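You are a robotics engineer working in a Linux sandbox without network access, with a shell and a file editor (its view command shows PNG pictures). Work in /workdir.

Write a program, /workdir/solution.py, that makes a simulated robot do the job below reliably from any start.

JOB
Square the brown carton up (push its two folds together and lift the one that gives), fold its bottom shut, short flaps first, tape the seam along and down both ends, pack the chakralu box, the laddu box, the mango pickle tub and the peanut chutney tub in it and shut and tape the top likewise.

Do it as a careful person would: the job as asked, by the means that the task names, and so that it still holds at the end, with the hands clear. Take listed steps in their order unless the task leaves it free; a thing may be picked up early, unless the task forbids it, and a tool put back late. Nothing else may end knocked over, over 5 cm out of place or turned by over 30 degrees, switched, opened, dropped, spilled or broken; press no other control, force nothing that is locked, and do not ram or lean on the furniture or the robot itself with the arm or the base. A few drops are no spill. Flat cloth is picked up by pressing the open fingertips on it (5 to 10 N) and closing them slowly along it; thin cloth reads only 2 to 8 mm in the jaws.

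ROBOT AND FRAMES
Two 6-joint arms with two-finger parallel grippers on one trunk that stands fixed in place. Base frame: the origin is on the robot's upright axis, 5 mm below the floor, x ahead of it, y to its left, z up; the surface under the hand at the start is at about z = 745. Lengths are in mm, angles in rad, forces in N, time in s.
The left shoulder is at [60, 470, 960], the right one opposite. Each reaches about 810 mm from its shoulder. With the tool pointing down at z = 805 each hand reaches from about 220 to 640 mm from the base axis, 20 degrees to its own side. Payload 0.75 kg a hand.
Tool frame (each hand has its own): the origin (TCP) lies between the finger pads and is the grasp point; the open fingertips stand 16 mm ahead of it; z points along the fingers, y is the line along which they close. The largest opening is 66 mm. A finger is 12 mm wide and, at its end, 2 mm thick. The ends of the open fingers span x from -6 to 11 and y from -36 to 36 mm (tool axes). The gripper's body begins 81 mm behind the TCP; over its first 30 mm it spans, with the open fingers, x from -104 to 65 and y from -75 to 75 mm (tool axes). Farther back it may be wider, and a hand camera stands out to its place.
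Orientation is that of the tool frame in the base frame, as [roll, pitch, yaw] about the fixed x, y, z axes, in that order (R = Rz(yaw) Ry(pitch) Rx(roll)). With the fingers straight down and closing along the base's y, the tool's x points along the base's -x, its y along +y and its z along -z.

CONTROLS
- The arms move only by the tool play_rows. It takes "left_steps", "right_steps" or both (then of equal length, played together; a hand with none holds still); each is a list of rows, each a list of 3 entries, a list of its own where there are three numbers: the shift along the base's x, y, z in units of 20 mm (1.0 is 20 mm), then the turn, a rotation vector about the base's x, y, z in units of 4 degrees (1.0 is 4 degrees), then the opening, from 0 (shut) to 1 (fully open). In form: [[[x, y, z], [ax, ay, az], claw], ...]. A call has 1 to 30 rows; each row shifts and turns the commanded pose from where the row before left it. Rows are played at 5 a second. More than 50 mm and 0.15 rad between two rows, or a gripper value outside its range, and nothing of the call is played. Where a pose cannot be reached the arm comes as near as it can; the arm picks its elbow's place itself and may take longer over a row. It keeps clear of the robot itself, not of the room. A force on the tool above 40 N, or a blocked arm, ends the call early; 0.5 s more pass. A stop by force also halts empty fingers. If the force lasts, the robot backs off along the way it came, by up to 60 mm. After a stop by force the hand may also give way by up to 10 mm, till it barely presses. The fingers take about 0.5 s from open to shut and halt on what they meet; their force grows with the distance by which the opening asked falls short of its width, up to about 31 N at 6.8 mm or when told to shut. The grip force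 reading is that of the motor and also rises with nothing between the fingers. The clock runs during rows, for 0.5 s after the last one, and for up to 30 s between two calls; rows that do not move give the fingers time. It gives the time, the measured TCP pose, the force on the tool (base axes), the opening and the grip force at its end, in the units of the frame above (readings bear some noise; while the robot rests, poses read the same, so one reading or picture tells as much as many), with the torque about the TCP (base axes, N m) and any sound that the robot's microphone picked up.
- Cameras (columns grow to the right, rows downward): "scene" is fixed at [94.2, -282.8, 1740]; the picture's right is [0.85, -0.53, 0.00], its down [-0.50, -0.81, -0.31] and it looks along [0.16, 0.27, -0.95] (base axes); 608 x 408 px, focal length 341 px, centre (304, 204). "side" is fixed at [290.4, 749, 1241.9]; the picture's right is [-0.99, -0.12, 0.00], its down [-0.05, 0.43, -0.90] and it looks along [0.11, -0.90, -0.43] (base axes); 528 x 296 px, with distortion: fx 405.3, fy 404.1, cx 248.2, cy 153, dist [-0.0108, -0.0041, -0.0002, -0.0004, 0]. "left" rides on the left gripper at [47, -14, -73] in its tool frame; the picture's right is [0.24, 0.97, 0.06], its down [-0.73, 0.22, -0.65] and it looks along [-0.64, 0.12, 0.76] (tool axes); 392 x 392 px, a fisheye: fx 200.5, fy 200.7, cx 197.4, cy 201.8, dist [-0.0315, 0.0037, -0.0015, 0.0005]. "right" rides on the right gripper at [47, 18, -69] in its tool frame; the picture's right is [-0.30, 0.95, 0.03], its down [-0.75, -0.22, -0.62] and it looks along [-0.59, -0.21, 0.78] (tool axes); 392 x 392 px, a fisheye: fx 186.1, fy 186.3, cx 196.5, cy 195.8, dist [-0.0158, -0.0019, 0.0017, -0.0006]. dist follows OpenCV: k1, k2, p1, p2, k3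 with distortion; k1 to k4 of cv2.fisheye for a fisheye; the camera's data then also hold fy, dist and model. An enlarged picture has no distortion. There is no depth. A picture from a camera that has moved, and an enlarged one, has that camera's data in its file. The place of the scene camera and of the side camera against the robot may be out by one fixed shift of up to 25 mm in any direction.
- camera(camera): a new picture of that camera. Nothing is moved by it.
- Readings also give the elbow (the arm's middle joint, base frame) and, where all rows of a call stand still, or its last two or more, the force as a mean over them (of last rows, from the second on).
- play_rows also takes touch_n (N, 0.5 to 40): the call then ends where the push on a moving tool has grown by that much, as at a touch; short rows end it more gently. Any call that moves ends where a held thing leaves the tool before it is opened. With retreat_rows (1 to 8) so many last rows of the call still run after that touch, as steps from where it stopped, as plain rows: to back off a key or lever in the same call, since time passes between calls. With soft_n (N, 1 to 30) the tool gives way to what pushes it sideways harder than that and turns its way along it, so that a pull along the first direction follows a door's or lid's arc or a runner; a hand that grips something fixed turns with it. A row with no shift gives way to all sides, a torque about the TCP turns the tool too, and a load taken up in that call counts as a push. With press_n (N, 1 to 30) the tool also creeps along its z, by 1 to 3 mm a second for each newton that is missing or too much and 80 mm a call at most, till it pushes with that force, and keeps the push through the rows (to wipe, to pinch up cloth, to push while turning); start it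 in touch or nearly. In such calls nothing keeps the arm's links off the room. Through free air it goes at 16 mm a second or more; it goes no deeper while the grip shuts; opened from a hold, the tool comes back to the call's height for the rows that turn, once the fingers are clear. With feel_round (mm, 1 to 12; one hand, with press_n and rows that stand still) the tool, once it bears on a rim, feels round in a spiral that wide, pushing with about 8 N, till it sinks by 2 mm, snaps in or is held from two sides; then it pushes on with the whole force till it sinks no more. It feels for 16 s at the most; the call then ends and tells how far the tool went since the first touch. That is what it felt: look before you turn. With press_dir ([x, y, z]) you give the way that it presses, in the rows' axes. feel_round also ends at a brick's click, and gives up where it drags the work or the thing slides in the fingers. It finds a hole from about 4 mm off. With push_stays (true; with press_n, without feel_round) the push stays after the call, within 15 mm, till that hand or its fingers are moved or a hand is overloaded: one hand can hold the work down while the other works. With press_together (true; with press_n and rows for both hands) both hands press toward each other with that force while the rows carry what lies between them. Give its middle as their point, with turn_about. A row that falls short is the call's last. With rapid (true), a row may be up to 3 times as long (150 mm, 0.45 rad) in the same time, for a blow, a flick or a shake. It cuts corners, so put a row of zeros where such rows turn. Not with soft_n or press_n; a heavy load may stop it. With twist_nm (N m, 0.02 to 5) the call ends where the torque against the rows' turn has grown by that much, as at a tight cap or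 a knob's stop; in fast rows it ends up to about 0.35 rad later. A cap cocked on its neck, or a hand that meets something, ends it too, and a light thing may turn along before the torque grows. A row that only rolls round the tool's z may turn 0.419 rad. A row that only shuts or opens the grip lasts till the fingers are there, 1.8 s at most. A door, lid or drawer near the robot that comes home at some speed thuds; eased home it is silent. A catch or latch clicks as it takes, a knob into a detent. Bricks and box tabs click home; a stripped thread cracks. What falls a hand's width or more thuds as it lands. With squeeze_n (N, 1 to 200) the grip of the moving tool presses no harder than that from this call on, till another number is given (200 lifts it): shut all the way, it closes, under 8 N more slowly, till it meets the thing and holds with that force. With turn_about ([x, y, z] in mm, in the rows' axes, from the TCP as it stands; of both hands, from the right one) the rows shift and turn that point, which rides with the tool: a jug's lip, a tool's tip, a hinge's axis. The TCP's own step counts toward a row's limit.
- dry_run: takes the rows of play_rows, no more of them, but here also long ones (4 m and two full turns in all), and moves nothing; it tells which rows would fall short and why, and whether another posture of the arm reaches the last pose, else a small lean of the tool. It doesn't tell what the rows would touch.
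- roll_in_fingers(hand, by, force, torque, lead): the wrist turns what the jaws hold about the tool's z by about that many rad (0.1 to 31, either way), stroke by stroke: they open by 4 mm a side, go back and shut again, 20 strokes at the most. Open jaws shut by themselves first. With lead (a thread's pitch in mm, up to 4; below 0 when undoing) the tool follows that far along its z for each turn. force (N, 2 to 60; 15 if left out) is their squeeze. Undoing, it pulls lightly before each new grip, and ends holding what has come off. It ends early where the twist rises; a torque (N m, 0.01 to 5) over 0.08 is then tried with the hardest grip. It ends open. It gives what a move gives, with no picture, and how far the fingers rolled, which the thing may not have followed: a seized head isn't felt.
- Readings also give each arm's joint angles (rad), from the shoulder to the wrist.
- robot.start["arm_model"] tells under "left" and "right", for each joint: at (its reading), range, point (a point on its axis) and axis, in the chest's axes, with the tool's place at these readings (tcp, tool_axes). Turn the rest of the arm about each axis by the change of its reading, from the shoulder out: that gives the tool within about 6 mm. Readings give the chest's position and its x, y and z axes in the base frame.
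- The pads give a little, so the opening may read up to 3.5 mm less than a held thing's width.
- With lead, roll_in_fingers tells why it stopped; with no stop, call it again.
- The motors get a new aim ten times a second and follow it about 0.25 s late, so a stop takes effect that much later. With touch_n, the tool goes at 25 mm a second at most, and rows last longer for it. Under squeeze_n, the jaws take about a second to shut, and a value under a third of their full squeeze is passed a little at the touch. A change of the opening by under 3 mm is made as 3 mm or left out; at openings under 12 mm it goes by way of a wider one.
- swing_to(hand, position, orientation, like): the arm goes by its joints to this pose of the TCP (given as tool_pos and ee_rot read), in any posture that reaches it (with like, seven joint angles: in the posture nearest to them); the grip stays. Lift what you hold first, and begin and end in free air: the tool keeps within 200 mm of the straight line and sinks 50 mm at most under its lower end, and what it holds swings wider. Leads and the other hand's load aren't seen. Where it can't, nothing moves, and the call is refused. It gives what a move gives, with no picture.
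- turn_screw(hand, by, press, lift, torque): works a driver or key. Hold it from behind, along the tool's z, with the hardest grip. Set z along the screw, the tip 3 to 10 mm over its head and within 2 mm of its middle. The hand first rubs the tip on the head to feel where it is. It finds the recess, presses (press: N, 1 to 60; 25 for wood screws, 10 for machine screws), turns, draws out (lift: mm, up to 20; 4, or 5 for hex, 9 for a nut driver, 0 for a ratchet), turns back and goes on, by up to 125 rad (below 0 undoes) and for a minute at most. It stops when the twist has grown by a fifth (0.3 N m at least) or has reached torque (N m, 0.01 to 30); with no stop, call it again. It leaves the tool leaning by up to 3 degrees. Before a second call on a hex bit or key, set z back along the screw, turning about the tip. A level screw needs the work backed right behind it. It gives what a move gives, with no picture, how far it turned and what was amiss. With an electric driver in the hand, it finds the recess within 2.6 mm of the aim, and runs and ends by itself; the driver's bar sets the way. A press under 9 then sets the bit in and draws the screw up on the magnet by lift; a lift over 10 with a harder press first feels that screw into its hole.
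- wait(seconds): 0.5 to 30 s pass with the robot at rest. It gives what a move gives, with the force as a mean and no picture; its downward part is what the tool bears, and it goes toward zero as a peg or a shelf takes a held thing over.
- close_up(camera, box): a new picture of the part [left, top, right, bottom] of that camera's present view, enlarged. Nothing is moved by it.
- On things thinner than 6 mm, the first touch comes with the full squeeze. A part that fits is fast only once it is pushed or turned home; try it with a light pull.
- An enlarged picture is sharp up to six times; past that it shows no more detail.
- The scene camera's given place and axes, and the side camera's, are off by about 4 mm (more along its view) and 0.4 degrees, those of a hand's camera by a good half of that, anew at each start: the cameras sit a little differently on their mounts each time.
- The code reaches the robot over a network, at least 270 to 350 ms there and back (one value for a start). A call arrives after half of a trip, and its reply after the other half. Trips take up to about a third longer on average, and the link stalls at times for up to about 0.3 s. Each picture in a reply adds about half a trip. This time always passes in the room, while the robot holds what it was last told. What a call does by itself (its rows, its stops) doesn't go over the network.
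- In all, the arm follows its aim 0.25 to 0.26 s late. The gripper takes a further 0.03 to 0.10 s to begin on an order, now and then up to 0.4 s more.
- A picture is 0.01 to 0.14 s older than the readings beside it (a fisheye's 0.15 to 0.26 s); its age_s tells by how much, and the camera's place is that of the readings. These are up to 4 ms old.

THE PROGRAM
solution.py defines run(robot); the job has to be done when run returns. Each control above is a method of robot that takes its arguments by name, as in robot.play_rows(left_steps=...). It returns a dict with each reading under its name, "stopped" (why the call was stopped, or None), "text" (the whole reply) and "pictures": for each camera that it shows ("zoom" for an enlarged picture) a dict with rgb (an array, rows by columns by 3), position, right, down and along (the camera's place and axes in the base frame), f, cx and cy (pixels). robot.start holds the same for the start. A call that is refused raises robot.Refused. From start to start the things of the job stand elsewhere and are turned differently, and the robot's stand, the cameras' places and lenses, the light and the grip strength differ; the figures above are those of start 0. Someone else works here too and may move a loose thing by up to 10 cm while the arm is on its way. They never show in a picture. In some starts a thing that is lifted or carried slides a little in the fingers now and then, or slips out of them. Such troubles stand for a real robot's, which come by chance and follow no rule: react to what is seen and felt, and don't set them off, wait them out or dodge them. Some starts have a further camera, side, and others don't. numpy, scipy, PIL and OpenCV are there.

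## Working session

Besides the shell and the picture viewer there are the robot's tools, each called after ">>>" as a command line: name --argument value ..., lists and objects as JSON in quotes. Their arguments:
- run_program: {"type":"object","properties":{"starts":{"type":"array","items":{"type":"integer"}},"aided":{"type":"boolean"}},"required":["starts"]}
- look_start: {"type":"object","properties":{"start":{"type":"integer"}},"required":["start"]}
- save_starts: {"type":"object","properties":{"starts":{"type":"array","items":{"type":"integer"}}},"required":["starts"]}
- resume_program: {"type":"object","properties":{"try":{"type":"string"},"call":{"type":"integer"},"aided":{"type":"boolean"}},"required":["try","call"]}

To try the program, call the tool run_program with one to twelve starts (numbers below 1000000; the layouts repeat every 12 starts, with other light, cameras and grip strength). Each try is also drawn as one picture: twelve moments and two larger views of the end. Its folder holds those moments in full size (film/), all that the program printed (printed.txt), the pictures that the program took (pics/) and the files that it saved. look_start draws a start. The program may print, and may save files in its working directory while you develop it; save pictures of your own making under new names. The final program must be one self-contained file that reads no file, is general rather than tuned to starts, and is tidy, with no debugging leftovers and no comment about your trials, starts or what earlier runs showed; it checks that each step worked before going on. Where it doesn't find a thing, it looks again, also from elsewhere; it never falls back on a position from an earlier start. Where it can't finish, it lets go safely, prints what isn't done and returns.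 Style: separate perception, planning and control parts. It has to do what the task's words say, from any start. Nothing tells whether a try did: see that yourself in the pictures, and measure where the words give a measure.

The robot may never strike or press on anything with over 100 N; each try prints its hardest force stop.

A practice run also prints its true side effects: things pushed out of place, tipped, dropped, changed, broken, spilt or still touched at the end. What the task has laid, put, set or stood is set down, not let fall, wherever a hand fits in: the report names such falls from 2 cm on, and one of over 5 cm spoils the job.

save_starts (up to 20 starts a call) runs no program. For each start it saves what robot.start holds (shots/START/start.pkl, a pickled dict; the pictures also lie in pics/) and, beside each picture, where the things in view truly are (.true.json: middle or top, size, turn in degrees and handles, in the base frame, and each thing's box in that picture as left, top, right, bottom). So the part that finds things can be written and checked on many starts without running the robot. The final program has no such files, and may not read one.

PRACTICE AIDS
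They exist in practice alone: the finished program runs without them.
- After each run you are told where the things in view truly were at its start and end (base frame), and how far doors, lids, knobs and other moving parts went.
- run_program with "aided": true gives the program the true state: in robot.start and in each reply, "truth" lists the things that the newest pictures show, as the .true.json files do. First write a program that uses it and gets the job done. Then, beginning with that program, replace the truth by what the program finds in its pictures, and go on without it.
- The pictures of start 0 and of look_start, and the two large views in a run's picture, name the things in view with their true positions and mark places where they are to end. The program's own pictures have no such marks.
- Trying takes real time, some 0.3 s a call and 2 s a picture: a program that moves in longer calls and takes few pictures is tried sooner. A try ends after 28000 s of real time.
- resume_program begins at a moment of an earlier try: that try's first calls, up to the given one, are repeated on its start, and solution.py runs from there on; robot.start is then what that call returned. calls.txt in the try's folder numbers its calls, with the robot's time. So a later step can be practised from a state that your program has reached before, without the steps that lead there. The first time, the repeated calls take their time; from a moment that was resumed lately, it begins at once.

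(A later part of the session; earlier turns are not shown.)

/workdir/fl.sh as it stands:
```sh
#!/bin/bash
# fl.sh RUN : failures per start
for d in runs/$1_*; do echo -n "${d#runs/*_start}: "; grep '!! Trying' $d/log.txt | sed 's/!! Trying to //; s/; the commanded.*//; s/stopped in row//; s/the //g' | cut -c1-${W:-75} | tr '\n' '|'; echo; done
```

>>> run_program --starts '[72,73,74,75,76,77,78,79,80,81,82,83]' --aided true

```text
start 72: the program ran to its end; ended at 2082 s after 767 calls; force stops 0; side effects: none; picture: runs/103_start72/film.png
truly, at the start (base frame, mm): chakralu box middle [543.0, 200.0, 763.0], turned 178.0 degrees; brown carton inside top [317.0, -10.0, 824.0], turned -93.0 degrees; laddu box middle [318.0, 220.0, 762.0], turned -150.0 degrees; mango pickle tub middle [238.0, -368.0, 765.0], turned -81.0 degrees; peanut chutney tub middle [361.0, -332.0, 765.0], turned -88.0 degrees; brown carton right wall middle [353.0, -197.0, 749.0], turned to 2.0 degrees (shut 90.0, open 0.0); brown carton back wall middle [355.0, -162.0, 756.0], turned to 178.0 degrees (shut 90.0, open 0.0); brown carton left bottom flap middle [279.0, 27.0, 753.0], turned to 0.0 degrees (shut 90.0, open 0.0); brown carton right bottom flap middle [268.0, -193.0, 749.0], turned to -0.0 degrees (shut 90.0, open 0.0); brown carton back bottom flap middle [266.0, -157.0, 756.0], turned to 0.0 degrees (shut 90.0, open 0.0); brown carton right top flap middle [438.0, -201.0, 749.0], turned to -0.0 degrees (shut 90.0, open 0.0); brown carton back top flap middle [443.0, -166.0, 756.0], turned to 0.0 degrees (shut 90.0, open 0.0); brown carton left wall middle [363.0, 23.0, 753.0], turned to 2.0 degrees (shut 90.0, open 0.0); brown carton front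 bottom flap middle [273.0, -8.0, 747.0], turned to 0.0 degrees (shut 90.0, open 0.0); brown carton left top flap middle [448.0, 19.0, 753.0], turned to 0.0 degrees (shut 90.0, open 0.0); brown carton front top flap middle [451.0, -16.0, 747.0], turned to 0.0 degrees (shut 90.0, open 0.0)
truly, at the end (base frame, mm): brown carton middle [468.0, -133.0, 797.0], turned -52.0 degrees; chakralu box middle [478.0, -215.0, 770.0], turned -142.0 degrees; brown carton inside top [408.0, -180.0, 753.0], turned -52.0 degrees; laddu box middle [396.0, -107.0, 769.0], turned -141.0 degrees; mango pickle tub middle [435.0, -157.0, 768.0], turned 165.0 degrees; peanut chutney tub middle [378.0, -203.0, 768.0], turned 103.0 degrees; red tape gun middle [431.0, -516.0, 774.0], turned -39.0 degrees; brown carton back wall middle [347.0, -228.0, 797.0], turned to 90.1 degrees (shut 90.0, open 0.0); brown carton back top flap middle [377.0, -204.0, 848.0], turned to 90.2 degrees (shut 90.0, open 0.0); brown carton right top flap middle [453.0, -238.0, 844.0], turned to 90.0 degrees (shut 90.0, open 0.0); brown carton right wall middle [476.0, -269.0, 797.0], turned to 89.9 degrees (shut 90.0, open 0.0)
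truly, parts that move: brown carton right wall turns from 90 (shut) to 0 (open) degrees: 2 at the start, 2 to 135 on the way, 89.9 at the end; brown carton back wall turns from 90 (shut) to 0 (open) degrees: 178 at the start, 45 to 178 on the way, 90.1 at the end; brown carton left bottom flap turns from 90 (shut) to 0 (open) degrees: 0 at the start, 0 to 128.6 on the way, 89.7 at the end; brown carton right bottom flap turns from 90 (shut) to 0 (open) degrees: -0 at the start, -0 to 130.6 on the way, 89.7 at the end; brown carton back bottom flap turns from 90 (shut) to 0 (open) degrees: 0 at the start, 0 to 90.6 on the way, 90 at the end; brown carton right top flap turns from 90 (shut) to 0 (open) degrees: -0 at the start, -0.6 to 129.8 on the way, 90 at the end; brown carton back top flap turns from 90 (shut) to 0 (open) degrees: 0 at the start, -0.2 to 90.3 on the way, 90.2 at the end; brown carton left wall turns from 90 (shut) to 0 (open) degrees: 2 at the start, 2 to 135 on the way, 89.9 at the end
The carton is packed and taped.

start 73: the program ran to its end; ended at 2223 s after 834 calls; force stops 0; side effects: none; picture: runs/103_start73/film.png
truly, at the start (base frame, mm): brown carton middle [414.0, 66.0, 738.0], turned -104.0 degrees; chakralu box middle [590.0, 280.0, 756.0], turned -1.0 degrees; brown carton inside top [370.0, 77.0, 815.0], turned -104.0 degrees; laddu box middle [387.0, 285.0, 755.0], turned 2.0 degrees; mango pickle tub middle [445.0, -371.0, 756.0], turned -57.0 degrees; peanut chutney tub middle [375.0, -293.0, 756.0], turned -87.0 degrees; brown carton left bottom flap middle [339.0, 120.0, 744.0], turned to 0.0 degrees (shut 90.0, open 0.0); brown carton left wall middle [422.0, 101.0, 744.0], turned to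 2.0 degrees (shut 90.0, open 0.0); brown carton front bottom flap middle [327.0, 87.0, 738.0], turned to 0.0 degrees (shut 90.0, open 0.0); brown carton left top flap middle [505.0, 81.0, 744.0], turned to 0.0 degrees (shut 90.0, open 0.0); brown carton back wall middle [378.0, -79.0, 747.0], turned to 178.0 degrees (shut 90.0, open 0.0); brown carton back bottom flap middle [292.0, -58.0, 747.0], turned to 0.0 degrees (shut 90.0, open 0.0); brown carton front top flap middle [500.0, 45.0, 738.0], turned to 0.0 degrees (shut 90.0, open 0.0); brown carton back top flap middle [465.0, -100.0, 747.0], turned to 0.0 degrees (shut 90.0, open 0.0)
truly, at the end (base frame, mm): brown carton middle [486.0, -74.0, 788.0], turned -58.0 degrees; chakralu box middle [485.0, -162.0, 763.0], turned 32.0 degrees; brown carton inside top [421.0, -115.0, 744.0], turned -58.0 degrees; laddu box middle [412.0, -39.0, 762.0], turned 32.0 degrees; mango pickle tub middle [453.0, -91.0, 759.0], turned -57.0 degrees; peanut chutney tub middle [388.0, -136.0, 759.0], turned 94.0 degrees
truly, parts that move: brown carton left bottom flap turns from 90 (shut) to 0 (open) degrees: 0 at the start, 0 to 124.6 on the way, 89.7 at the end; brown carton left wall turns from 90 (shut) to 0 (open) degrees: 2 at the start, 2 to 135 on the way, 89.9 at the end; brown carton front bottom flap turns from 90 (shut) to 0 (open) degrees: 0 at the start, -0.7 to 90.3 on the way, 90 at the end; brown carton left top flap turns from 90 (shut) to 0 (open) degrees: 0 at the start, -0.3 to 122.8 on the way, 90 at the end; brown carton back wall turns from 90 (shut) to 0 (open) degrees: 178 at the start, 45 to 178 on the way, 90.1 at the end; brown carton back bottom flap turns from 90 (shut) to 0 (open) degrees: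 0 at the start, 0 to 90.5 on the way, 90 at the end; brown carton front top flap turns from 90 (shut) to 0 (open) degrees: 0 at the start, -1.2 to 90.5 on the way, 90.3 at the end; brown carton back top flap turns from 90 (shut) to 0 (open) degrees: 0 at the start, -0.3 to 90.3 on the way, 90.2 at the end
The carton is packed and taped.

start 74: the program ran to its end; ended at 2109 s after 743 calls; force stops 0; side effects: none; picture: runs/103_start74/film.png
truly, at the start (base frame, mm): brown carton middle [437.0, 61.0, 743.0], turned -82.0 degrees; chakralu box middle [386.0, 256.0, 759.0], turned -31.0 degrees; brown carton inside top [393.0, 54.0, 819.0], turned -82.0 degrees; laddu box middle [482.0, 213.0, 758.0], turned 0.0 degrees; mango pickle tub middle [313.0, -324.0, 760.0], turned -91.0 degrees; peanut chutney tub middle [239.0, -401.0, 760.0], turned -112.0 degrees; brown carton left bottom flap middle [348.0, 83.0, 749.0], turned to 0.0 degrees (shut 90.0, open 0.0); brown carton front bottom flap middle [349.0, 48.0, 743.0], turned to 0.0 degrees (shut 90.0, open 0.0); brown carton left wall middle [432.0, 95.0, 749.0], turned to 2.0 degrees (shut 90.0, open 0.0); brown carton left top flap middle [516.0, 108.0, 749.0], turned to 0.0 degrees (shut 90.0, open 0.0); brown carton back bottom flap middle [371.0, -101.0, 752.0], turned to 0.0 degrees (shut 90.0, open 0.0); brown carton front top flap middle [525.0, 73.0, 743.0], turned to 0.0 degrees (shut 90.0, open 0.0); brown carton back wall middle [459.0, -88.0, 752.0], turned to 178.0 degrees (shut 90.0, open 0.0); brown carton back top flap middle [547.0, -75.0, 752.0], turned to 0.0 degrees (shut 90.0, open 0.0); red tape gun middle [419.0, -451.0, 770.0], turned 74.0 degrees
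truly, at the end (base frame, mm): brown carton middle [475.0, -132.0, 793.0], turned -52.0 degrees; chakralu box middle [483.0, -217.0, 766.0], turned 36.0 degrees; brown carton inside top [415.0, -179.0, 749.0], turned -52.0 degrees; laddu box middle [402.0, -107.0, 765.0], turned -141.0 degrees; mango pickle tub middle [445.0, -152.0, 764.0], turned -117.0 degrees; peanut chutney tub middle [386.0, -197.0, 764.0], turned -48.0 degrees; red tape gun middle [431.0, -454.0, 770.0], turned 73.0 degrees; brown carton back wall middle [354.0, -226.0, 793.0], turned to 90.1 degrees (shut 90.0, open 0.0); brown carton back top flap middle [384.0, -203.0, 844.0], turned to 90.2 degrees (shut 90.0, open 0.0); brown carton right top flap middle [460.0, -238.0, 840.0], turned to 90.0 degrees (shut 90.0, open 0.0)
truly, parts that move: brown carton left bottom flap turns from 90 (shut) to 0 (open) degrees: 0 at the start, 0 to 125.6 on the way, 89.7 at the end; brown carton front bottom flap turns from 90 (shut) to 0 (open) degrees: 0 at the start, -1.1 to 90.3 on the way, 90 at the end; brown carton left wall turns from 90 (shut) to 0 (open) degrees: 2 at the start, 2 to 135 on the way, 89.9 at the end; brown carton left top flap turns from 90 (shut) to 0 (open) degrees: 0 at the start, -1.2 to 120.5 on the way, 90 at the end; brown carton back bottom flap turns from 90 (shut) to 0 (open) degrees: 0 at the start, 0 to 90.6 on the way, 90 at the end; brown carton front top flap turns from 90 (shut) to 0 (open) degrees: 0 at the start, -1.5 to 90.6 on the way, 90.3 at the end; brown carton back wall turns from 90 (shut) to 0 (open) degrees: 178 at the start, 45 to 178 on the way, 90.1 at the end; brown carton back top flap turns from 90 (shut) to 0 (open) degrees: 0 at the start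, -0.1 to 90.3 on the way, 90.2 at the end
The carton is packed and taped.

start 75: the program ran to its end; ended at 1711 s after 661 calls; force stops 0; side effects: none; picture: runs/103_start75/film.png
truly, at the start (base frame, mm): brown carton middle [403.0, -88.0, 738.0], turned -111.0 degrees; chakralu box middle [324.0, 263.0, 754.0], turned -19.0 degrees; brown carton inside top [361.0, -72.0, 815.0], turned -111.0 degrees; laddu box middle [302.0, -395.0, 753.0], turned -170.0 degrees; mango pickle tub middle [227.0, -347.0, 755.0], turned -100.0 degrees; peanut chutney tub middle [530.0, 184.0, 755.0], turned -77.0 degrees; brown carton back top flap middle [432.0, -260.0, 747.0], turned to 0.0 degrees (shut 90.0, open 0.0); brown carton back wall middle [349.0, -228.0, 747.0], turned to 178.0 degrees (shut 90.0, open 0.0); red tape gun middle [537.0, -444.0, 765.0], turned 44.0 degrees; brown carton back bottom flap middle [266.0, -196.0, 747.0], turned to 0.0 degrees (shut 90.0, open 0.0); brown carton front top flap middle [486.0, -120.0, 738.0], turned to 0.0 degrees (shut 90.0, open 0.0); brown carton left bottom flap middle [336.0, -25.0, 744.0], turned to 0.0 degrees (shut 90.0, open 0.0); brown carton front bottom flap middle [320.0, -56.0, 738.0], turned to 0.0 degrees (shut 90.0, open 0.0); brown carton left top flap middle [495.0, -86.0, 744.0], turned to 0.0 degrees (shut 90.0, open 0.0); brown carton left wall middle [415.0, -55.0, 744.0], turned to 2.0 degrees (shut 90.0, open 0.0); carton leaflet middle [722.0, -110.0, 869.0], turned -89.0 degrees
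truly, at the end (base frame, mm): brown carton middle [484.0, 86.0, 789.0], turned -85.0 degrees; chakralu box middle [447.0, 12.0, 762.0], turned 4.0 degrees; brown carton inside top [407.0, 80.0, 744.0], turned -85.0 degrees; laddu box middle [438.0, 152.0, 761.0], turned -175.0 degrees; mango pickle tub middle [443.0, 82.0, 759.0], turned 112.0 degrees; peanut chutney tub middle [532.0, 96.0, 755.0], turned -73.0 degrees; brown carton left top flap middle [398.0, 191.0, 874.0], turned to 0.0 degrees (shut 90.0, open 0.0)
truly, parts that move: brown carton back top flap turns from 90 (shut) to 0 (open) degrees: 0 at the start, -1.4 to 4.9 on the way, 0.4 at the end; brown carton back wall turns from 90 (shut) to 0 (open) degrees: 178 at the start, 45 to 178 on the way, 90 at the end; brown carton back bottom flap turns from 90 (shut) to 0 (open) degrees: 0 at the start, 0 to 90.6 on the way, 90.1 at the end; brown carton front top flap turns from 90 (shut) to 0 (open) degrees: 0 at the start, -1.3 to 2.3 on the way, -0.3 at the end; brown carton left bottom flap turns from 90 (shut) to 0 (open) degrees: 0 at the start, 0 to 127 on the way, 89.8 at the end; brown carton front bottom flap turns from 90 (shut) to 0 (open) degrees: 0 at the start, -0.9 to 90.3 on the way, 90.1 at the end; brown carton left top flap turns from 90 (shut) to 0 (open) degrees: 0 at the start, 0 to 0 on the way, 0 at the end; brown carton left wall turns from 90 (shut) to 0 (open) degrees: 2 at the start, 2 to 135 on the way, 90 at the end
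Not done: pack the peanut chutney tub; fold t

start 76: the program ran to its end; ended at 2536 s after 913 calls; force stops 0; side effects: none; picture: runs/103_start76/film.png
truly, at the start (base frame, mm): brown carton middle [389.0, 53.0, 740.0], turned -73.0 degrees; chakralu box middle [255.0, 243.0, 757.0], turned 15.0 degrees; brown carton inside top [346.0, 40.0, 817.0], turned -73.0 degrees; laddu box middle [404.0, 298.0, 756.0], turned -2.0 degrees; mango pickle tub middle [225.0, -286.0, 758.0], turned -56.0 degrees; peanut chutney tub middle [243.0, -365.0, 758.0], turned -86.0 degrees; brown carton left wall middle [379.0, 87.0, 747.0], turned to 2.0 degrees (shut 90.0, open 0.0); brown carton left top flap middle [460.0, 112.0, 747.0], turned to 0.0 degrees (shut 90.0, open 0.0); brown carton back bottom flap middle [348.0, -116.0, 749.0], turned to 0.0 degrees (shut 90.0, open 0.0); brown carton left bottom flap middle [297.0, 62.0, 747.0], turned to 0.0 degrees (shut 90.0, open 0.0); brown carton front top flap middle [474.0, 79.0, 740.0], turned to 0.0 degrees (shut 90.0, open 0.0); brown carton back wall middle [433.0, -90.0, 749.0], turned to 178.0 degrees (shut 90.0, open 0.0); brown carton front bottom flap middle [304.0, 27.0, 740.0], turned to 0.0 degrees (shut 90.0, open 0.0); brown carton back top flap middle [518.0, -64.0, 749.0], turned to 0.0 degrees (shut 90.0, open 0.0); brown carton right top flap middle [524.0, -99.0, 743.0], turned to -0.0 degrees (shut 90.0, open 0.0); carton leaflet middle [726.0, 27.0, 871.0], turned -88.0 degrees
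truly, at the end (base frame, mm): brown carton middle [478.0, -132.0, 791.0], turned -52.0 degrees; chakralu box middle [487.0, -218.0, 765.0], turned 38.0 degrees; brown carton inside top [417.0, -179.0, 746.0], turned -52.0 degrees; laddu box middle [405.0, -107.0, 764.0], turned -141.0 degrees; mango pickle tub middle [447.0, -156.0, 761.0], turned -170.0 degrees; peanut chutney tub middle [389.0, -198.0, 761.0], turned -21.0 degrees; brown carton back wall middle [356.0, -226.0, 791.0], turned to 90.1 degrees (shut 90.0, open 0.0); brown carton back top flap middle [387.0, -203.0, 841.0], turned to 90.2 degrees (shut 90.0, open 0.0); brown carton right top flap middle [462.0, -237.0, 837.0], turned to 90.0 degrees (shut 90.0, open 0.0)
truly, parts that move: brown carton left wall turns from 90 (shut) to 0 (open) degrees: 2 at the start, 2 to 135 on the way, 89.9 at the end; brown carton left top flap turns from 90 (shut) to 0 (open) degrees: 0 at the start, 0 to 125.2 on the way, 90 at the end; brown carton back bottom flap turns from 90 (shut) to 0 (open) degrees: 0 at the start, 0 to 90.5 on the way, 90 at the end; brown carton left bottom flap turns from 90 (shut) to 0 (open) degrees: 0 at the start, 0 to 123.4 on the way, 89.7 at the end; brown carton front top flap turns from 90 (shut) to 0 (open) degrees: 0 at the start, -0.3 to 90.5 on the way, 90.3 at the end; brown carton back wall turns from 90 (shut) to 0 (open) degrees: 178 at the start, 45 to 178 on the way, 90.1 at the end; brown carton front bottom flap turns from 90 (shut) to 0 (open) degrees: 0 at the start, -0.2 to 90.3 on the way, 90 at the end; brown carton back top flap turns from 90 (shut) to 0 (open) degrees: 0 at the start, -0.4 to 90.3 on the way, 90.2 at the end
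Not done: put the tape gun back.

start 77: the program ran to its end; ended at 494 s after 243 calls; force stops 0; side effects: none; picture: runs/103_start77/film.png
truly, at the start (base frame, mm): brown carton middle [466.0, 83.0, 740.0], turned -80.0 degrees; chakralu box middle [428.0, 282.0, 758.0], turned -16.0 degrees; brown carton inside top [422.0, 76.0, 817.0], turned -80.0 degrees; laddu box middle [561.0, 305.0, 757.0], turned 19.0 degrees; mango pickle tub middle [372.0, -268.0, 757.0], turned -38.0 degrees; peanut chutney tub middle [465.0, -295.0, 757.0], turned -96.0 degrees; brown carton back bottom flap middle [404.0, -79.0, 749.0], turned to 0.0 degrees (shut 90.0, open 0.0); brown carton left wall middle [461.0, 118.0, 746.0], turned to 2.0 degrees (shut 90.0, open 0.0); brown carton left top flap middle [544.0, 132.0, 746.0], turned to 0.0 degrees (shut 90.0, open 0.0); brown carton right bottom flap middle [413.0, -113.0, 742.0], turned to -0.0 degrees (shut 90.0, open 0.0); brown carton left bottom flap middle [377.0, 104.0, 746.0], turned to 0.0 degrees (shut 90.0, open 0.0); brown carton front bottom flap middle [379.0, 69.0, 740.0], turned to 0.0 degrees (shut 90.0, open 0.0); brown carton front top flap middle [554.0, 98.0, 740.0], turned to 0.0 degrees (shut 90.0, open 0.0); brown carton back wall middle [491.0, -65.0, 749.0], turned to 178.0 degrees (shut 90.0, open 0.0); brown carton right wall middle [497.0, -99.0, 742.0], turned to 2.0 degrees (shut 90.0, open 0.0); brown carton back top flap middle [579.0, -50.0, 749.0], turned to 0.0 degrees (shut 90.0, open 0.0)
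truly, at the end (base frame, mm): brown carton middle [475.0, 227.0, 740.0], turned -97.0 degrees; chakralu box middle [430.0, 377.0, 758.0], turned -12.0 degrees; brown carton inside top [431.0, 232.0, 817.0], turned -97.0 degrees; laddu box middle [579.0, 352.0, 757.0], turned -7.0 degrees; mango pickle tub middle [372.0, -268.0, 757.0], turned -38.0 degrees; peanut chutney tub middle [465.0, -295.0, 757.0], turned -96.0 degrees; brown carton left bottom flap middle [398.0, 297.0, 798.0], turned to 0.0 degrees (shut 90.0, open 0.0); brown carton left wall middle [483.0, 287.0, 798.0], turned to 47.2 degrees (shut 90.0, open 0.0)
truly, parts that move: brown carton back bottom flap turns from 90 (shut) to 0 (open) degrees: 0 at the start, 0 to 0 on the way, 0 at the end; brown carton left wall turns from 90 (shut) to 0 (open) degrees: 2 at the start, 2 to 100.1 on the way, 47.2 at the end; brown carton left top flap turns from 90 (shut) to 0 (open) degrees: 0 at the start, 0 to 0 on the way, 0 at the end; brown carton right bottom flap turns from 90 (shut) to 0 (open) degrees: -0 at the start, -0 to -0 on the way, -0 at the end; brown carton left bottom flap turns from 90 (shut) to 0 (open) degrees: 0 at the start, 0 to 0 on the way, 0 at the end; brown carton front bottom flap turns from 90 (shut) to 0 (open) degrees: 0 at the start, 0 to 0.4 on the way, 0.4 at the end; brown carton front top flap turns from 90 (shut) to 0 (open) degrees: 0 at the start, 0 to 0 on the way, 0 at the end; brown carton back wall turns from 90 (shut) to 0 (open) degrees: 178 at the start, 79.9 to 178 on the way, 132.8 at the end
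Not done: square the carton up; fold the bott

start 78: the program ran to its end; ended at 2273 s after 850 calls; force stops 0; side effects: none; picture: runs/103_start78/film.png
truly, at the start (base frame, mm): brown carton middle [452.0, 68.0, 746.0], turned -113.0 degrees; chakralu box middle [493.0, 277.0, 765.0], turned -174.0 degrees; brown carton inside top [411.0, 85.0, 823.0], turned -113.0 degrees; laddu box middle [307.0, 266.0, 763.0], turned -167.0 degrees; mango pickle tub middle [349.0, -254.0, 764.0], turned -78.0 degrees; peanut chutney tub middle [306.0, -375.0, 764.0], turned -58.0 degrees; brown carton back wall middle [394.0, -70.0, 755.0], turned to 178.0 degrees (shut 90.0, open 0.0); brown carton back bottom flap middle [312.0, -36.0, 755.0], turned to 0.0 degrees (shut 90.0, open 0.0); brown carton left bottom flap middle [388.0, 133.0, 752.0], turned to 0.0 degrees (shut 90.0, open 0.0); brown carton front bottom flap middle [371.0, 102.0, 746.0], turned to 0.0 degrees (shut 90.0, open 0.0); brown carton back top flap middle [476.0, -105.0, 755.0], turned to 0.0 degrees (shut 90.0, open 0.0); brown carton left wall middle [466.0, 100.0, 752.0], turned to 2.0 degrees (shut 90.0, open 0.0); brown carton left top flap middle [544.0, 67.0, 752.0], turned to 0.0 degrees (shut 90.0, open 0.0); red tape gun middle [550.0, -310.0, 773.0], turned 48.0 degrees; brown carton front top flap middle [534.0, 33.0, 746.0], turned to 0.0 degrees (shut 90.0, open 0.0)
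truly, at the end (base frame, mm): brown carton middle [485.0, -72.0, 797.0], turned -58.0 degrees; chakralu box middle [483.0, -161.0, 772.0], turned -145.0 degrees; brown carton inside top [420.0, -112.0, 752.0], turned -58.0 degrees; laddu box middle [402.0, -37.0, 771.0], turned 31.0 degrees; mango pickle tub middle [450.0, -89.0, 767.0], turned -82.0 degrees; peanut chutney tub middle [388.0, -131.0, 767.0], turned 92.0 degrees
truly, parts that move: brown carton back wall turns from 90 (shut) to 0 (open) degrees: 178 at the start, 45 to 178 on the way, 90.1 at the end; brown carton back bottom flap turns from 90 (shut) to 0 (open) degrees: 0 at the start, 0 to 90.7 on the way, 90 at the end; brown carton left bottom flap turns from 90 (shut) to 0 (open) degrees: 0 at the start, 0 to 129.5 on the way, 89.7 at the end; brown carton front bottom flap turns from 90 (shut) to 0 (open) degrees: 0 at the start, -0.8 to 90.3 on the way, 90 at the end; brown carton back top flap turns from 90 (shut) to 0 (open) degrees: 0 at the start, -0.7 to 90.3 on the way, 90.2 at the end; brown carton left wall turns from 90 (shut) to 0 (open) degrees: 2 at the start, 2 to 135 on the way, 89.9 at the end; brown carton left top flap turns from 90 (shut) to 0 (open) degrees: 0 at the start, -1.1 to 128.1 on the way, 90 at the end; brown carton front top flap turns from 90 (shut) to 0 (open) degrees: 0 at the start, -0.6 to 90.7 on the way, 90.3 at the end
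The carton is packed and taped.

start 79: the program ran to its end; ended at 5581 s after 1577 calls; force stops 0; side effects: parcel gun on the floor; picture: runs/103_start79/film.png
truly, at the start (base frame, mm): chakralu box middle [352.0, 273.0, 757.0], turned 14.0 degrees; brown carton inside top [295.0, 76.0, 817.0], turned -84.0 degrees; laddu box middle [308.0, -376.0, 756.0], turned 166.0 degrees; mango pickle tub middle [484.0, 275.0, 758.0], turned -62.0 degrees; peanut chutney tub middle [468.0, -323.0, 758.0], turned -86.0 degrees; brown carton right wall middle [358.0, -104.0, 743.0], turned to 2.0 degrees (shut 90.0, open 0.0); brown carton back wall middle [354.0, -69.0, 749.0], turned to 178.0 degrees (shut 90.0, open 0.0); brown carton right top flap middle [442.0, -95.0, 743.0], turned to -0.0 degrees (shut 90.0, open 0.0); brown carton back top flap middle [443.0, -60.0, 749.0], turned to 0.0 degrees (shut 90.0, open 0.0); brown carton right bottom flap middle [273.0, -112.0, 743.0], turned to -0.0 degrees (shut 90.0, open 0.0); brown carton back bottom flap middle [266.0, -78.0, 749.0], turned to 0.0 degrees (shut 90.0, open 0.0); brown carton front top flap middle [428.0, 89.0, 740.0], turned to 0.0 degrees (shut 90.0, open 0.0); brown carton left wall middle [336.0, 115.0, 747.0], turned to 2.0 degrees (shut 90.0, open 0.0); brown carton left bottom flap middle [251.0, 107.0, 747.0], turned to 0.0 degrees (shut 90.0, open 0.0); brown carton left top flap middle [420.0, 124.0, 747.0], turned to 0.0 degrees (shut 90.0, open 0.0); brown carton front bottom flap middle [251.0, 71.0, 740.0], turned to 0.0 degrees (shut 90.0, open 0.0)
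truly, at the end (base frame, mm): brown carton middle [487.0, 52.0, 791.0], turned -82.0 degrees; chakralu box middle [453.0, -28.0, 764.0], turned -173.0 degrees; brown carton inside top [411.0, 41.0, 746.0], turned -82.0 degrees; laddu box middle [436.0, 116.0, 763.0], turned 8.0 degrees; mango pickle tub middle [447.0, 40.0, 762.0], turned 124.0 degrees; peanut chutney tub middle [378.0, 37.0, 762.0], turned -138.0 degrees
truly, parts that move: brown carton right wall turns from 90 (shut) to 0 (open) degrees: 2 at the start, 2 to 135 on the way, 90 at the end; brown carton back wall turns from 90 (shut) to 0 (open) degrees: 178 at the start, 45 to 178 on the way, 90 at the end; brown carton right top flap turns from 90 (shut) to 0 (open) degrees: -0 at the start, -0.6 to 129.7 on the way, 90 at the end; brown carton back top flap turns from 90 (shut) to 0 (open) degrees: 0 at the start, -1.9 to 90.3 on the way, 90.2 at the end; brown carton right bottom flap turns from 90 (shut) to 0 (open) degrees: -0 at the start, -0 to 132.9 on the way, 89.7 at the end; brown carton back bottom flap turns from 90 (shut) to 0 (open) degrees: 0 at the start, 0 to 90.4 on the way, 90 at the end; brown carton front top flap turns from 90 (shut) to 0 (open) degrees: 0 at the start, -1 to 90.6 on the way, 90.3 at the end; brown carton left wall turns from 90 (shut) to 0 (open) degrees: 2 at the start, 2 to 135 on the way, 90 at the end
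Not done: put the tape gun back.

start 80: the program ran to its end; ended at 2217 s after 823 calls; force stops 0; side effects: none; picture: runs/103_start80/film.png
truly, at the start (base frame, mm): brown carton middle [399.0, 40.0, 733.0], turned -87.0 degrees; chakralu box middle [411.0, 295.0, 750.0], turned -8.0 degrees; brown carton inside top [355.0, 38.0, 809.0], turned -87.0 degrees; laddu box middle [504.0, 370.0, 749.0], turned -25.0 degrees; mango pickle tub middle [329.0, -281.0, 750.0], turned -72.0 degrees; peanut chutney tub middle [447.0, -258.0, 750.0], turned -67.0 degrees; brown carton back bottom flap middle [317.0, -114.0, 742.0], turned to 0.0 degrees (shut 90.0, open 0.0); brown carton back wall middle [406.0, -110.0, 742.0], turned to 178.0 degrees (shut 90.0, open 0.0); brown carton right wall middle [408.0, -145.0, 735.0], turned to 2.0 degrees (shut 90.0, open 0.0); brown carton left wall middle [397.0, 75.0, 739.0], turned to 2.0 degrees (shut 90.0, open 0.0); brown carton left bottom flap middle [313.0, 71.0, 739.0], turned to 0.0 degrees (shut 90.0, open 0.0); brown carton back top flap middle [495.0, -105.0, 742.0], turned to 0.0 degrees (shut 90.0, open 0.0); brown carton left top flap middle [482.0, 79.0, 739.0], turned to 0.0 degrees (shut 90.0, open 0.0); brown carton front bottom flap middle [310.0, 36.0, 733.0], turned to 0.0 degrees (shut 90.0, open 0.0); brown carton right top flap middle [493.0, -141.0, 735.0], turned to -0.0 degrees (shut 90.0, open 0.0); brown carton front top flap middle [488.0, 44.0, 733.0], turned to 0.0 degrees (shut 90.0, open 0.0)
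truly, at the end (base frame, mm): brown carton middle [480.0, -75.0, 783.0], turned -59.0 degrees; chakralu box middle [480.0, -162.0, 757.0], turned 32.0 degrees; brown carton inside top [415.0, -115.0, 739.0], turned -59.0 degrees; laddu box middle [410.0, -42.0, 756.0], turned 32.0 degrees; mango pickle tub middle [450.0, -93.0, 753.0], turned -102.0 degrees; peanut chutney tub middle [386.0, -133.0, 753.0], turned 112.0 degrees
truly, parts that move: brown carton back bottom flap turns from 90 (shut) to 0 (open) degrees: 0 at the start, 0 to 90.6 on the way, 90 at the end; brown carton back wall turns from 90 (shut) to 0 (open) degrees: 178 at the start, 45 to 178 on the way, 90.2 at the end; brown carton right wall turns from 90 (shut) to 0 (open) degrees: 2 at the start, 2 to 135 on the way, 89.8 at the end; brown carton left wall turns from 90 (shut) to 0 (open) degrees: 2 at the start, 2 to 135 on the way, 89.8 at the end; brown carton left bottom flap turns from 90 (shut) to 0 (open) degrees: 0 at the start, 0 to 126.1 on the way, 89.7 at the end; brown carton back top flap turns from 90 (shut) to 0 (open) degrees: 0 at the start, -0.2 to 90.3 on the way, 90.2 at the end; brown carton left top flap turns from 90 (shut) to 0 (open) degrees: 0 at the start, 0 to 123.8 on the way, 90 at the end; brown carton front bottom flap turns from 90 (shut) to 0 (open) degrees: 0 at the start, -0.8 to 90.3 on the way, 90 at the end
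The carton is packed and taped.

start 81: the program ran to its end; ended at 2262 s after 800 calls; force stops 0; side effects: none; picture: runs/103_start81/film.png
truly, at the start (base frame, mm): brown carton middle [337.0, 58.0, 737.0], turned -89.0 degrees; chakralu box middle [312.0, 256.0, 755.0], turned 34.0 degrees; brown carton inside top [293.0, 57.0, 813.0], turned -89.0 degrees; laddu box middle [430.0, 250.0, 754.0], turned 27.0 degrees; mango pickle tub middle [353.0, -395.0, 754.0], turned -113.0 degrees; peanut chutney tub middle [242.0, -296.0, 754.0], turned -69.0 degrees; brown carton back wall middle [341.0, -92.0, 746.0], turned to 178.0 degrees (shut 90.0, open 0.0); brown carton back top flap middle [430.0, -90.0, 746.0], turned to 0.0 degrees (shut 90.0, open 0.0); brown carton back bottom flap middle [252.0, -94.0, 746.0], turned to 0.0 degrees (shut 90.0, open 0.0); brown carton left wall middle [336.0, 93.0, 743.0], turned to 2.0 degrees (shut 90.0, open 0.0); brown carton left top flap middle [421.0, 95.0, 743.0], turned to 0.0 degrees (shut 90.0, open 0.0); brown carton left bottom flap middle [252.0, 91.0, 743.0], turned to 0.0 degrees (shut 90.0, open 0.0); brown carton front top flap middle [426.0, 60.0, 737.0], turned to 0.0 degrees (shut 90.0, open 0.0); brown carton front bottom flap middle [248.0, 56.0, 737.0], turned to 0.0 degrees (shut 90.0, open 0.0); red tape gun middle [560.0, -366.0, 764.0], turned -45.0 degrees; carton leaflet middle [732.0, -4.0, 867.0], turned -89.0 degrees
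truly, at the end (base frame, mm): brown carton middle [476.0, -78.0, 787.0], turned -58.0 degrees; chakralu box middle [475.0, -165.0, 762.0], turned 32.0 degrees; brown carton inside top [411.0, -118.0, 743.0], turned -58.0 degrees; laddu box middle [400.0, -44.0, 761.0], turned -146.0 degrees; mango pickle tub middle [443.0, -97.0, 757.0], turned -113.0 degrees; peanut chutney tub middle [378.0, -135.0, 757.0], turned 22.0 degrees
truly, parts that move: brown carton back wall turns from 90 (shut) to 0 (open) degrees: 178 at the start, 45 to 178 on the way, 90 at the end; brown carton back top flap turns from 90 (shut) to 0 (open) degrees: 0 at the start, -1.6 to 90.3 on the way, 90.2 at the end; brown carton back bottom flap turns from 90 (shut) to 0 (open) degrees: 0 at the start, 0 to 90.8 on the way, 90 at the end; brown carton left wall turns from 90 (shut) to 0 (open) degrees: 2 at the start, 2 to 135 on the way, 90 at the end; brown carton left top flap turns from 90 (shut) to 0 (open) degrees: 0 at the start, -1.5 to 123.6 on the way, 90 at the end; brown carton left bottom flap turns from 90 (shut) to 0 (open) degrees: 0 at the start, 0 to 127 on the way, 89.7 at the end; brown carton front top flap turns from 90 (shut) to 0 (open) degrees: 0 at the start, -1.7 to 90.5 on the way, 90.3 at the end; brown carton front bottom flap turns from 90 (shut) to 0 (open) degrees: 0 at the start, -1.3 to 90.3 on the way, 90 at the end
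The carton is packed and taped.

start 82: the program ran to its end; ended at 2104 s after 769 calls; force stops 0; side effects: none; picture: runs/103_start82/film.png
truly, at the start (base frame, mm): brown carton middle [431.0, -4.0, 739.0], turned -82.0 degrees; chakralu box middle [413.0, 253.0, 756.0], turned 13.0 degrees; brown carton inside top [387.0, -10.0, 816.0], turned -82.0 degrees; laddu box middle [531.0, 275.0, 755.0], turned 45.0 degrees; mango pickle tub middle [351.0, -387.0, 757.0], turned -74.0 degrees; peanut chutney tub middle [430.0, -307.0, 757.0], turned -84.0 degrees; brown carton back bottom flap middle [365.0, -165.0, 748.0], turned to 0.0 degrees (shut 90.0, open 0.0); brown carton back wall middle [453.0, -152.0, 748.0], turned to 178.0 degrees (shut 90.0, open 0.0); brown carton left bottom flap middle [342.0, 18.0, 746.0], turned to 0.0 degrees (shut 90.0, open 0.0); brown carton left wall middle [426.0, 31.0, 746.0], turned to 2.0 degrees (shut 90.0, open 0.0); brown carton back top flap middle [541.0, -139.0, 748.0], turned to 0.0 degrees (shut 90.0, open 0.0); brown carton front bottom flap middle [343.0, -17.0, 739.0], turned to 0.0 degrees (shut 90.0, open 0.0); brown carton left top flap middle [510.0, 43.0, 746.0], turned to 0.0 degrees (shut 90.0, open 0.0); brown carton front top flap middle [519.0, 9.0, 739.0], turned to 0.0 degrees (shut 90.0, open 0.0)
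truly, at the end (base frame, mm): brown carton middle [478.0, -129.0, 790.0], turned -52.0 degrees; chakralu box middle [485.0, -216.0, 763.0], turned -144.0 degrees; brown carton inside top [417.0, -177.0, 745.0], turned -52.0 degrees; laddu box middle [403.0, -102.0, 762.0], turned 36.0 degrees; mango pickle tub middle [448.0, -149.0, 760.0], turned -98.0 degrees; peanut chutney tub middle [388.0, -198.0, 760.0], turned 100.0 degrees; brown carton back wall middle [357.0, -224.0, 790.0], turned to 90.0 degrees (shut 90.0, open 0.0); brown carton back top flap middle [387.0, -201.0, 840.0], turned to 90.2 degrees (shut 90.0, open 0.0); brown carton right top flap middle [463.0, -235.0, 836.0], turned to 90.0 degrees (shut 90.0, open 0.0)
truly, parts that move: brown carton back bottom flap turns from 90 (shut) to 0 (open) degrees: 0 at the start, 0 to 90.6 on the way, 90 at the end; brown carton back wall turns from 90 (shut) to 0 (open) degrees: 178 at the start, 45 to 178 on the way, 90 at the end; brown carton left bottom flap turns from 90 (shut) to 0 (open) degrees: 0 at the start, 0 to 126.9 on the way, 89.7 at the end; brown carton left wall turns from 90 (shut) to 0 (open) degrees: 2 at the start, 2 to 135 on the way, 90 at the end; brown carton back top flap turns from 90 (shut) to 0 (open) degrees: 0 at the start, -1.4 to 90.3 on the way, 90.2 at the end; brown carton front bottom flap turns from 90 (shut) to 0 (open) degrees: 0 at the start, -0.7 to 90.3 on the way, 90 at the end; brown carton left top flap turns from 90 (shut) to 0 (open) degrees: 0 at the start, -0.7 to 125.5 on the way, 90 at the end; brown carton front top flap turns from 90 (shut) to 0 (open) degrees: 0 at the start, -0.9 to 90.7 on the way, 90.3 at the end
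The carton is packed and taped.

start 83: the program ran to its end; ended at 2276 s after 837 calls; force stops 0; side effects: none; picture: runs/103_start83/film.png
truly, at the start (base frame, mm): brown carton middle [446.0, 51.0, 744.0], turned -79.0 degrees; chakralu box middle [569.0, 262.0, 762.0], turned -157.0 degrees; brown carton inside top [402.0, 43.0, 820.0], turned -79.0 degrees; laddu box middle [435.0, 315.0, 760.0], turned -155.0 degrees; mango pickle tub middle [531.0, -264.0, 761.0], turned -56.0 degrees; peanut chutney tub middle [350.0, -313.0, 761.0], turned -83.0 degrees; brown carton back bottom flap middle [386.0, -113.0, 753.0], turned to 0.0 degrees (shut 90.0, open 0.0); brown carton left bottom flap middle [356.0, 70.0, 750.0], turned to 0.0 degrees (shut 90.0, open 0.0); brown carton left wall middle [440.0, 85.0, 750.0], turned to 2.0 degrees (shut 90.0, open 0.0); brown carton front bottom flap middle [359.0, 35.0, 744.0], turned to 0.0 degrees (shut 90.0, open 0.0); brown carton left top flap middle [523.0, 101.0, 750.0], turned to 0.0 degrees (shut 90.0, open 0.0); brown carton back wall middle [474.0, -96.0, 753.0], turned to 178.0 degrees (shut 90.0, open 0.0); brown carton front top flap middle [533.0, 67.0, 744.0], turned to 0.0 degrees (shut 90.0, open 0.0); brown carton back top flap middle [561.0, -80.0, 753.0], turned to 0.0 degrees (shut 90.0, open 0.0)
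truly, at the end (base frame, mm): brown carton middle [480.0, -73.0, 794.0], turned -58.0 degrees; chakralu box middle [483.0, -165.0, 769.0], turned -149.0 degrees; brown carton inside top [415.0, -114.0, 750.0], turned -58.0 degrees; laddu box middle [407.0, -41.0, 768.0], turned 32.0 degrees; mango pickle tub middle [449.0, -94.0, 765.0], turned -88.0 degrees; peanut chutney tub middle [384.0, -132.0, 765.0], turned 68.0 degrees; red tape gun middle [481.0, -432.0, 771.0], turned -3.0 degrees
truly, parts that move: brown carton back bottom flap turns from 90 (shut) to 0 (open) degrees: 0 at the start, 0 to 91.2 on the way, 90 at the end; brown carton left bottom flap turns from 90 (shut) to 0 (open) degrees: 0 at the start, 0 to 123.7 on the way, 89.7 at the end; brown carton left wall turns from 90 (shut) to 0 (open) degrees: 2 at the start, 2 to 135 on the way, 90.1 at the end; brown carton front bottom flap turns from 90 (shut) to 0 (open) degrees: 0 at the start, -2.2 to 90.3 on the way, 90 at the end; brown carton left top flap turns from 90 (shut) to 0 (open) degrees: 0 at the start, 0 to 123.5 on the way, 90 at the end; brown carton back wall turns from 90 (shut) to 0 (open) degrees: 178 at the start, 45 to 178 on the way, 89.9 at the end; brown carton front top flap turns from 90 (shut) to 0 (open) degrees: 0 at the start, -1.7 to 91.2 on the way, 90.3 at the end; brown carton back top flap turns from 90 (shut) to 0 (open) degrees: 0 at the start, -2.5 to 90.3 on the way, 90.2 at the end
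The carton is packed and taped.
```

```bash
cd /workdir && cp -r s old/s_103 && ./fl.sh 103 | tail -120
```

```text
72: 
73: 
74: 
75: #489 pack laddu box:  6 (right hand): held thing left tool|#615 pack peanut chutney tub: left hand has no room or reach for shifting.|#621 pack peanut chutney tub: left hand has no room or reach for shifting.|#627 pack peanut chutney tub: left hand has no room or reach for shifting.|#633 pack peanut chutney tub: left hand has no room or reach for shifting.|#639 pack peanut chutney tub: left hand has no room or reach for shifting.|#645 pack peanut chutney tub: left hand has no room or reach for shifting.|#651 pack peanut chutney tub: left hand has no room or reach for shifting.|#657 pack peanut chutney tub: left hand has no room or reach for shifting.|
76: #777 tape top:  21 (right hand): held thing left tool|#860 put tape gun back: right hand has no room or reach for clasping.|#867 put tape gun back: right hand has no room or reach for clasping.|#874 put tape gun back: right hand has no room or reach for clasping.|#881 put tape gun back: right hand has no room or reach for clasping.|#888 put tape gun back: right hand has no room or reach for clasping.|#895 put tape gun back: right hand has no room or reach for clasping.|#902 put tape gun back: right hand has no room or reach for clasping.|#909 put tape gun back: right hand has no room or reach for clasping.|
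77: #195 square carton up: carton has sprung back.|#203 square carton up: left hand has no room or reach for squaring.|#209 square carton up: left hand has no room or reach for squaring.|#215 square carton up: left hand has no room or reach for squaring.|#221 square carton up: left hand has no room or reach for squaring.|#227 square carton up: left hand has no room or reach for squaring.|#233 square carton up: left hand has no room or reach for squaring.|#239 square carton up: left hand has no room or reach for squaring.|
78: 
79: #780 tape top:  24 (right hand): held thing left tool|#907 put tape gun back: right hand has no room or reach for clasping.|#1000 put tape gun back: right hand has no room or reach for laying gun dow|#1024 put tape gun back: left hand has no room or reach for laying gun down|#1134 put tape gun back: tape gun is nowhere to be seen.|#1244 put tape gun back: tape gun is nowhere to be seen.|#1274 put tape gun back: right hand has no room or reach for laying gun dow|#1383 put tape gun back: tape gun is nowhere to be seen.|#1573 put tape gun back: tape gun is nowhere to be seen.|
80: 
81: 
82: 
83: 
```

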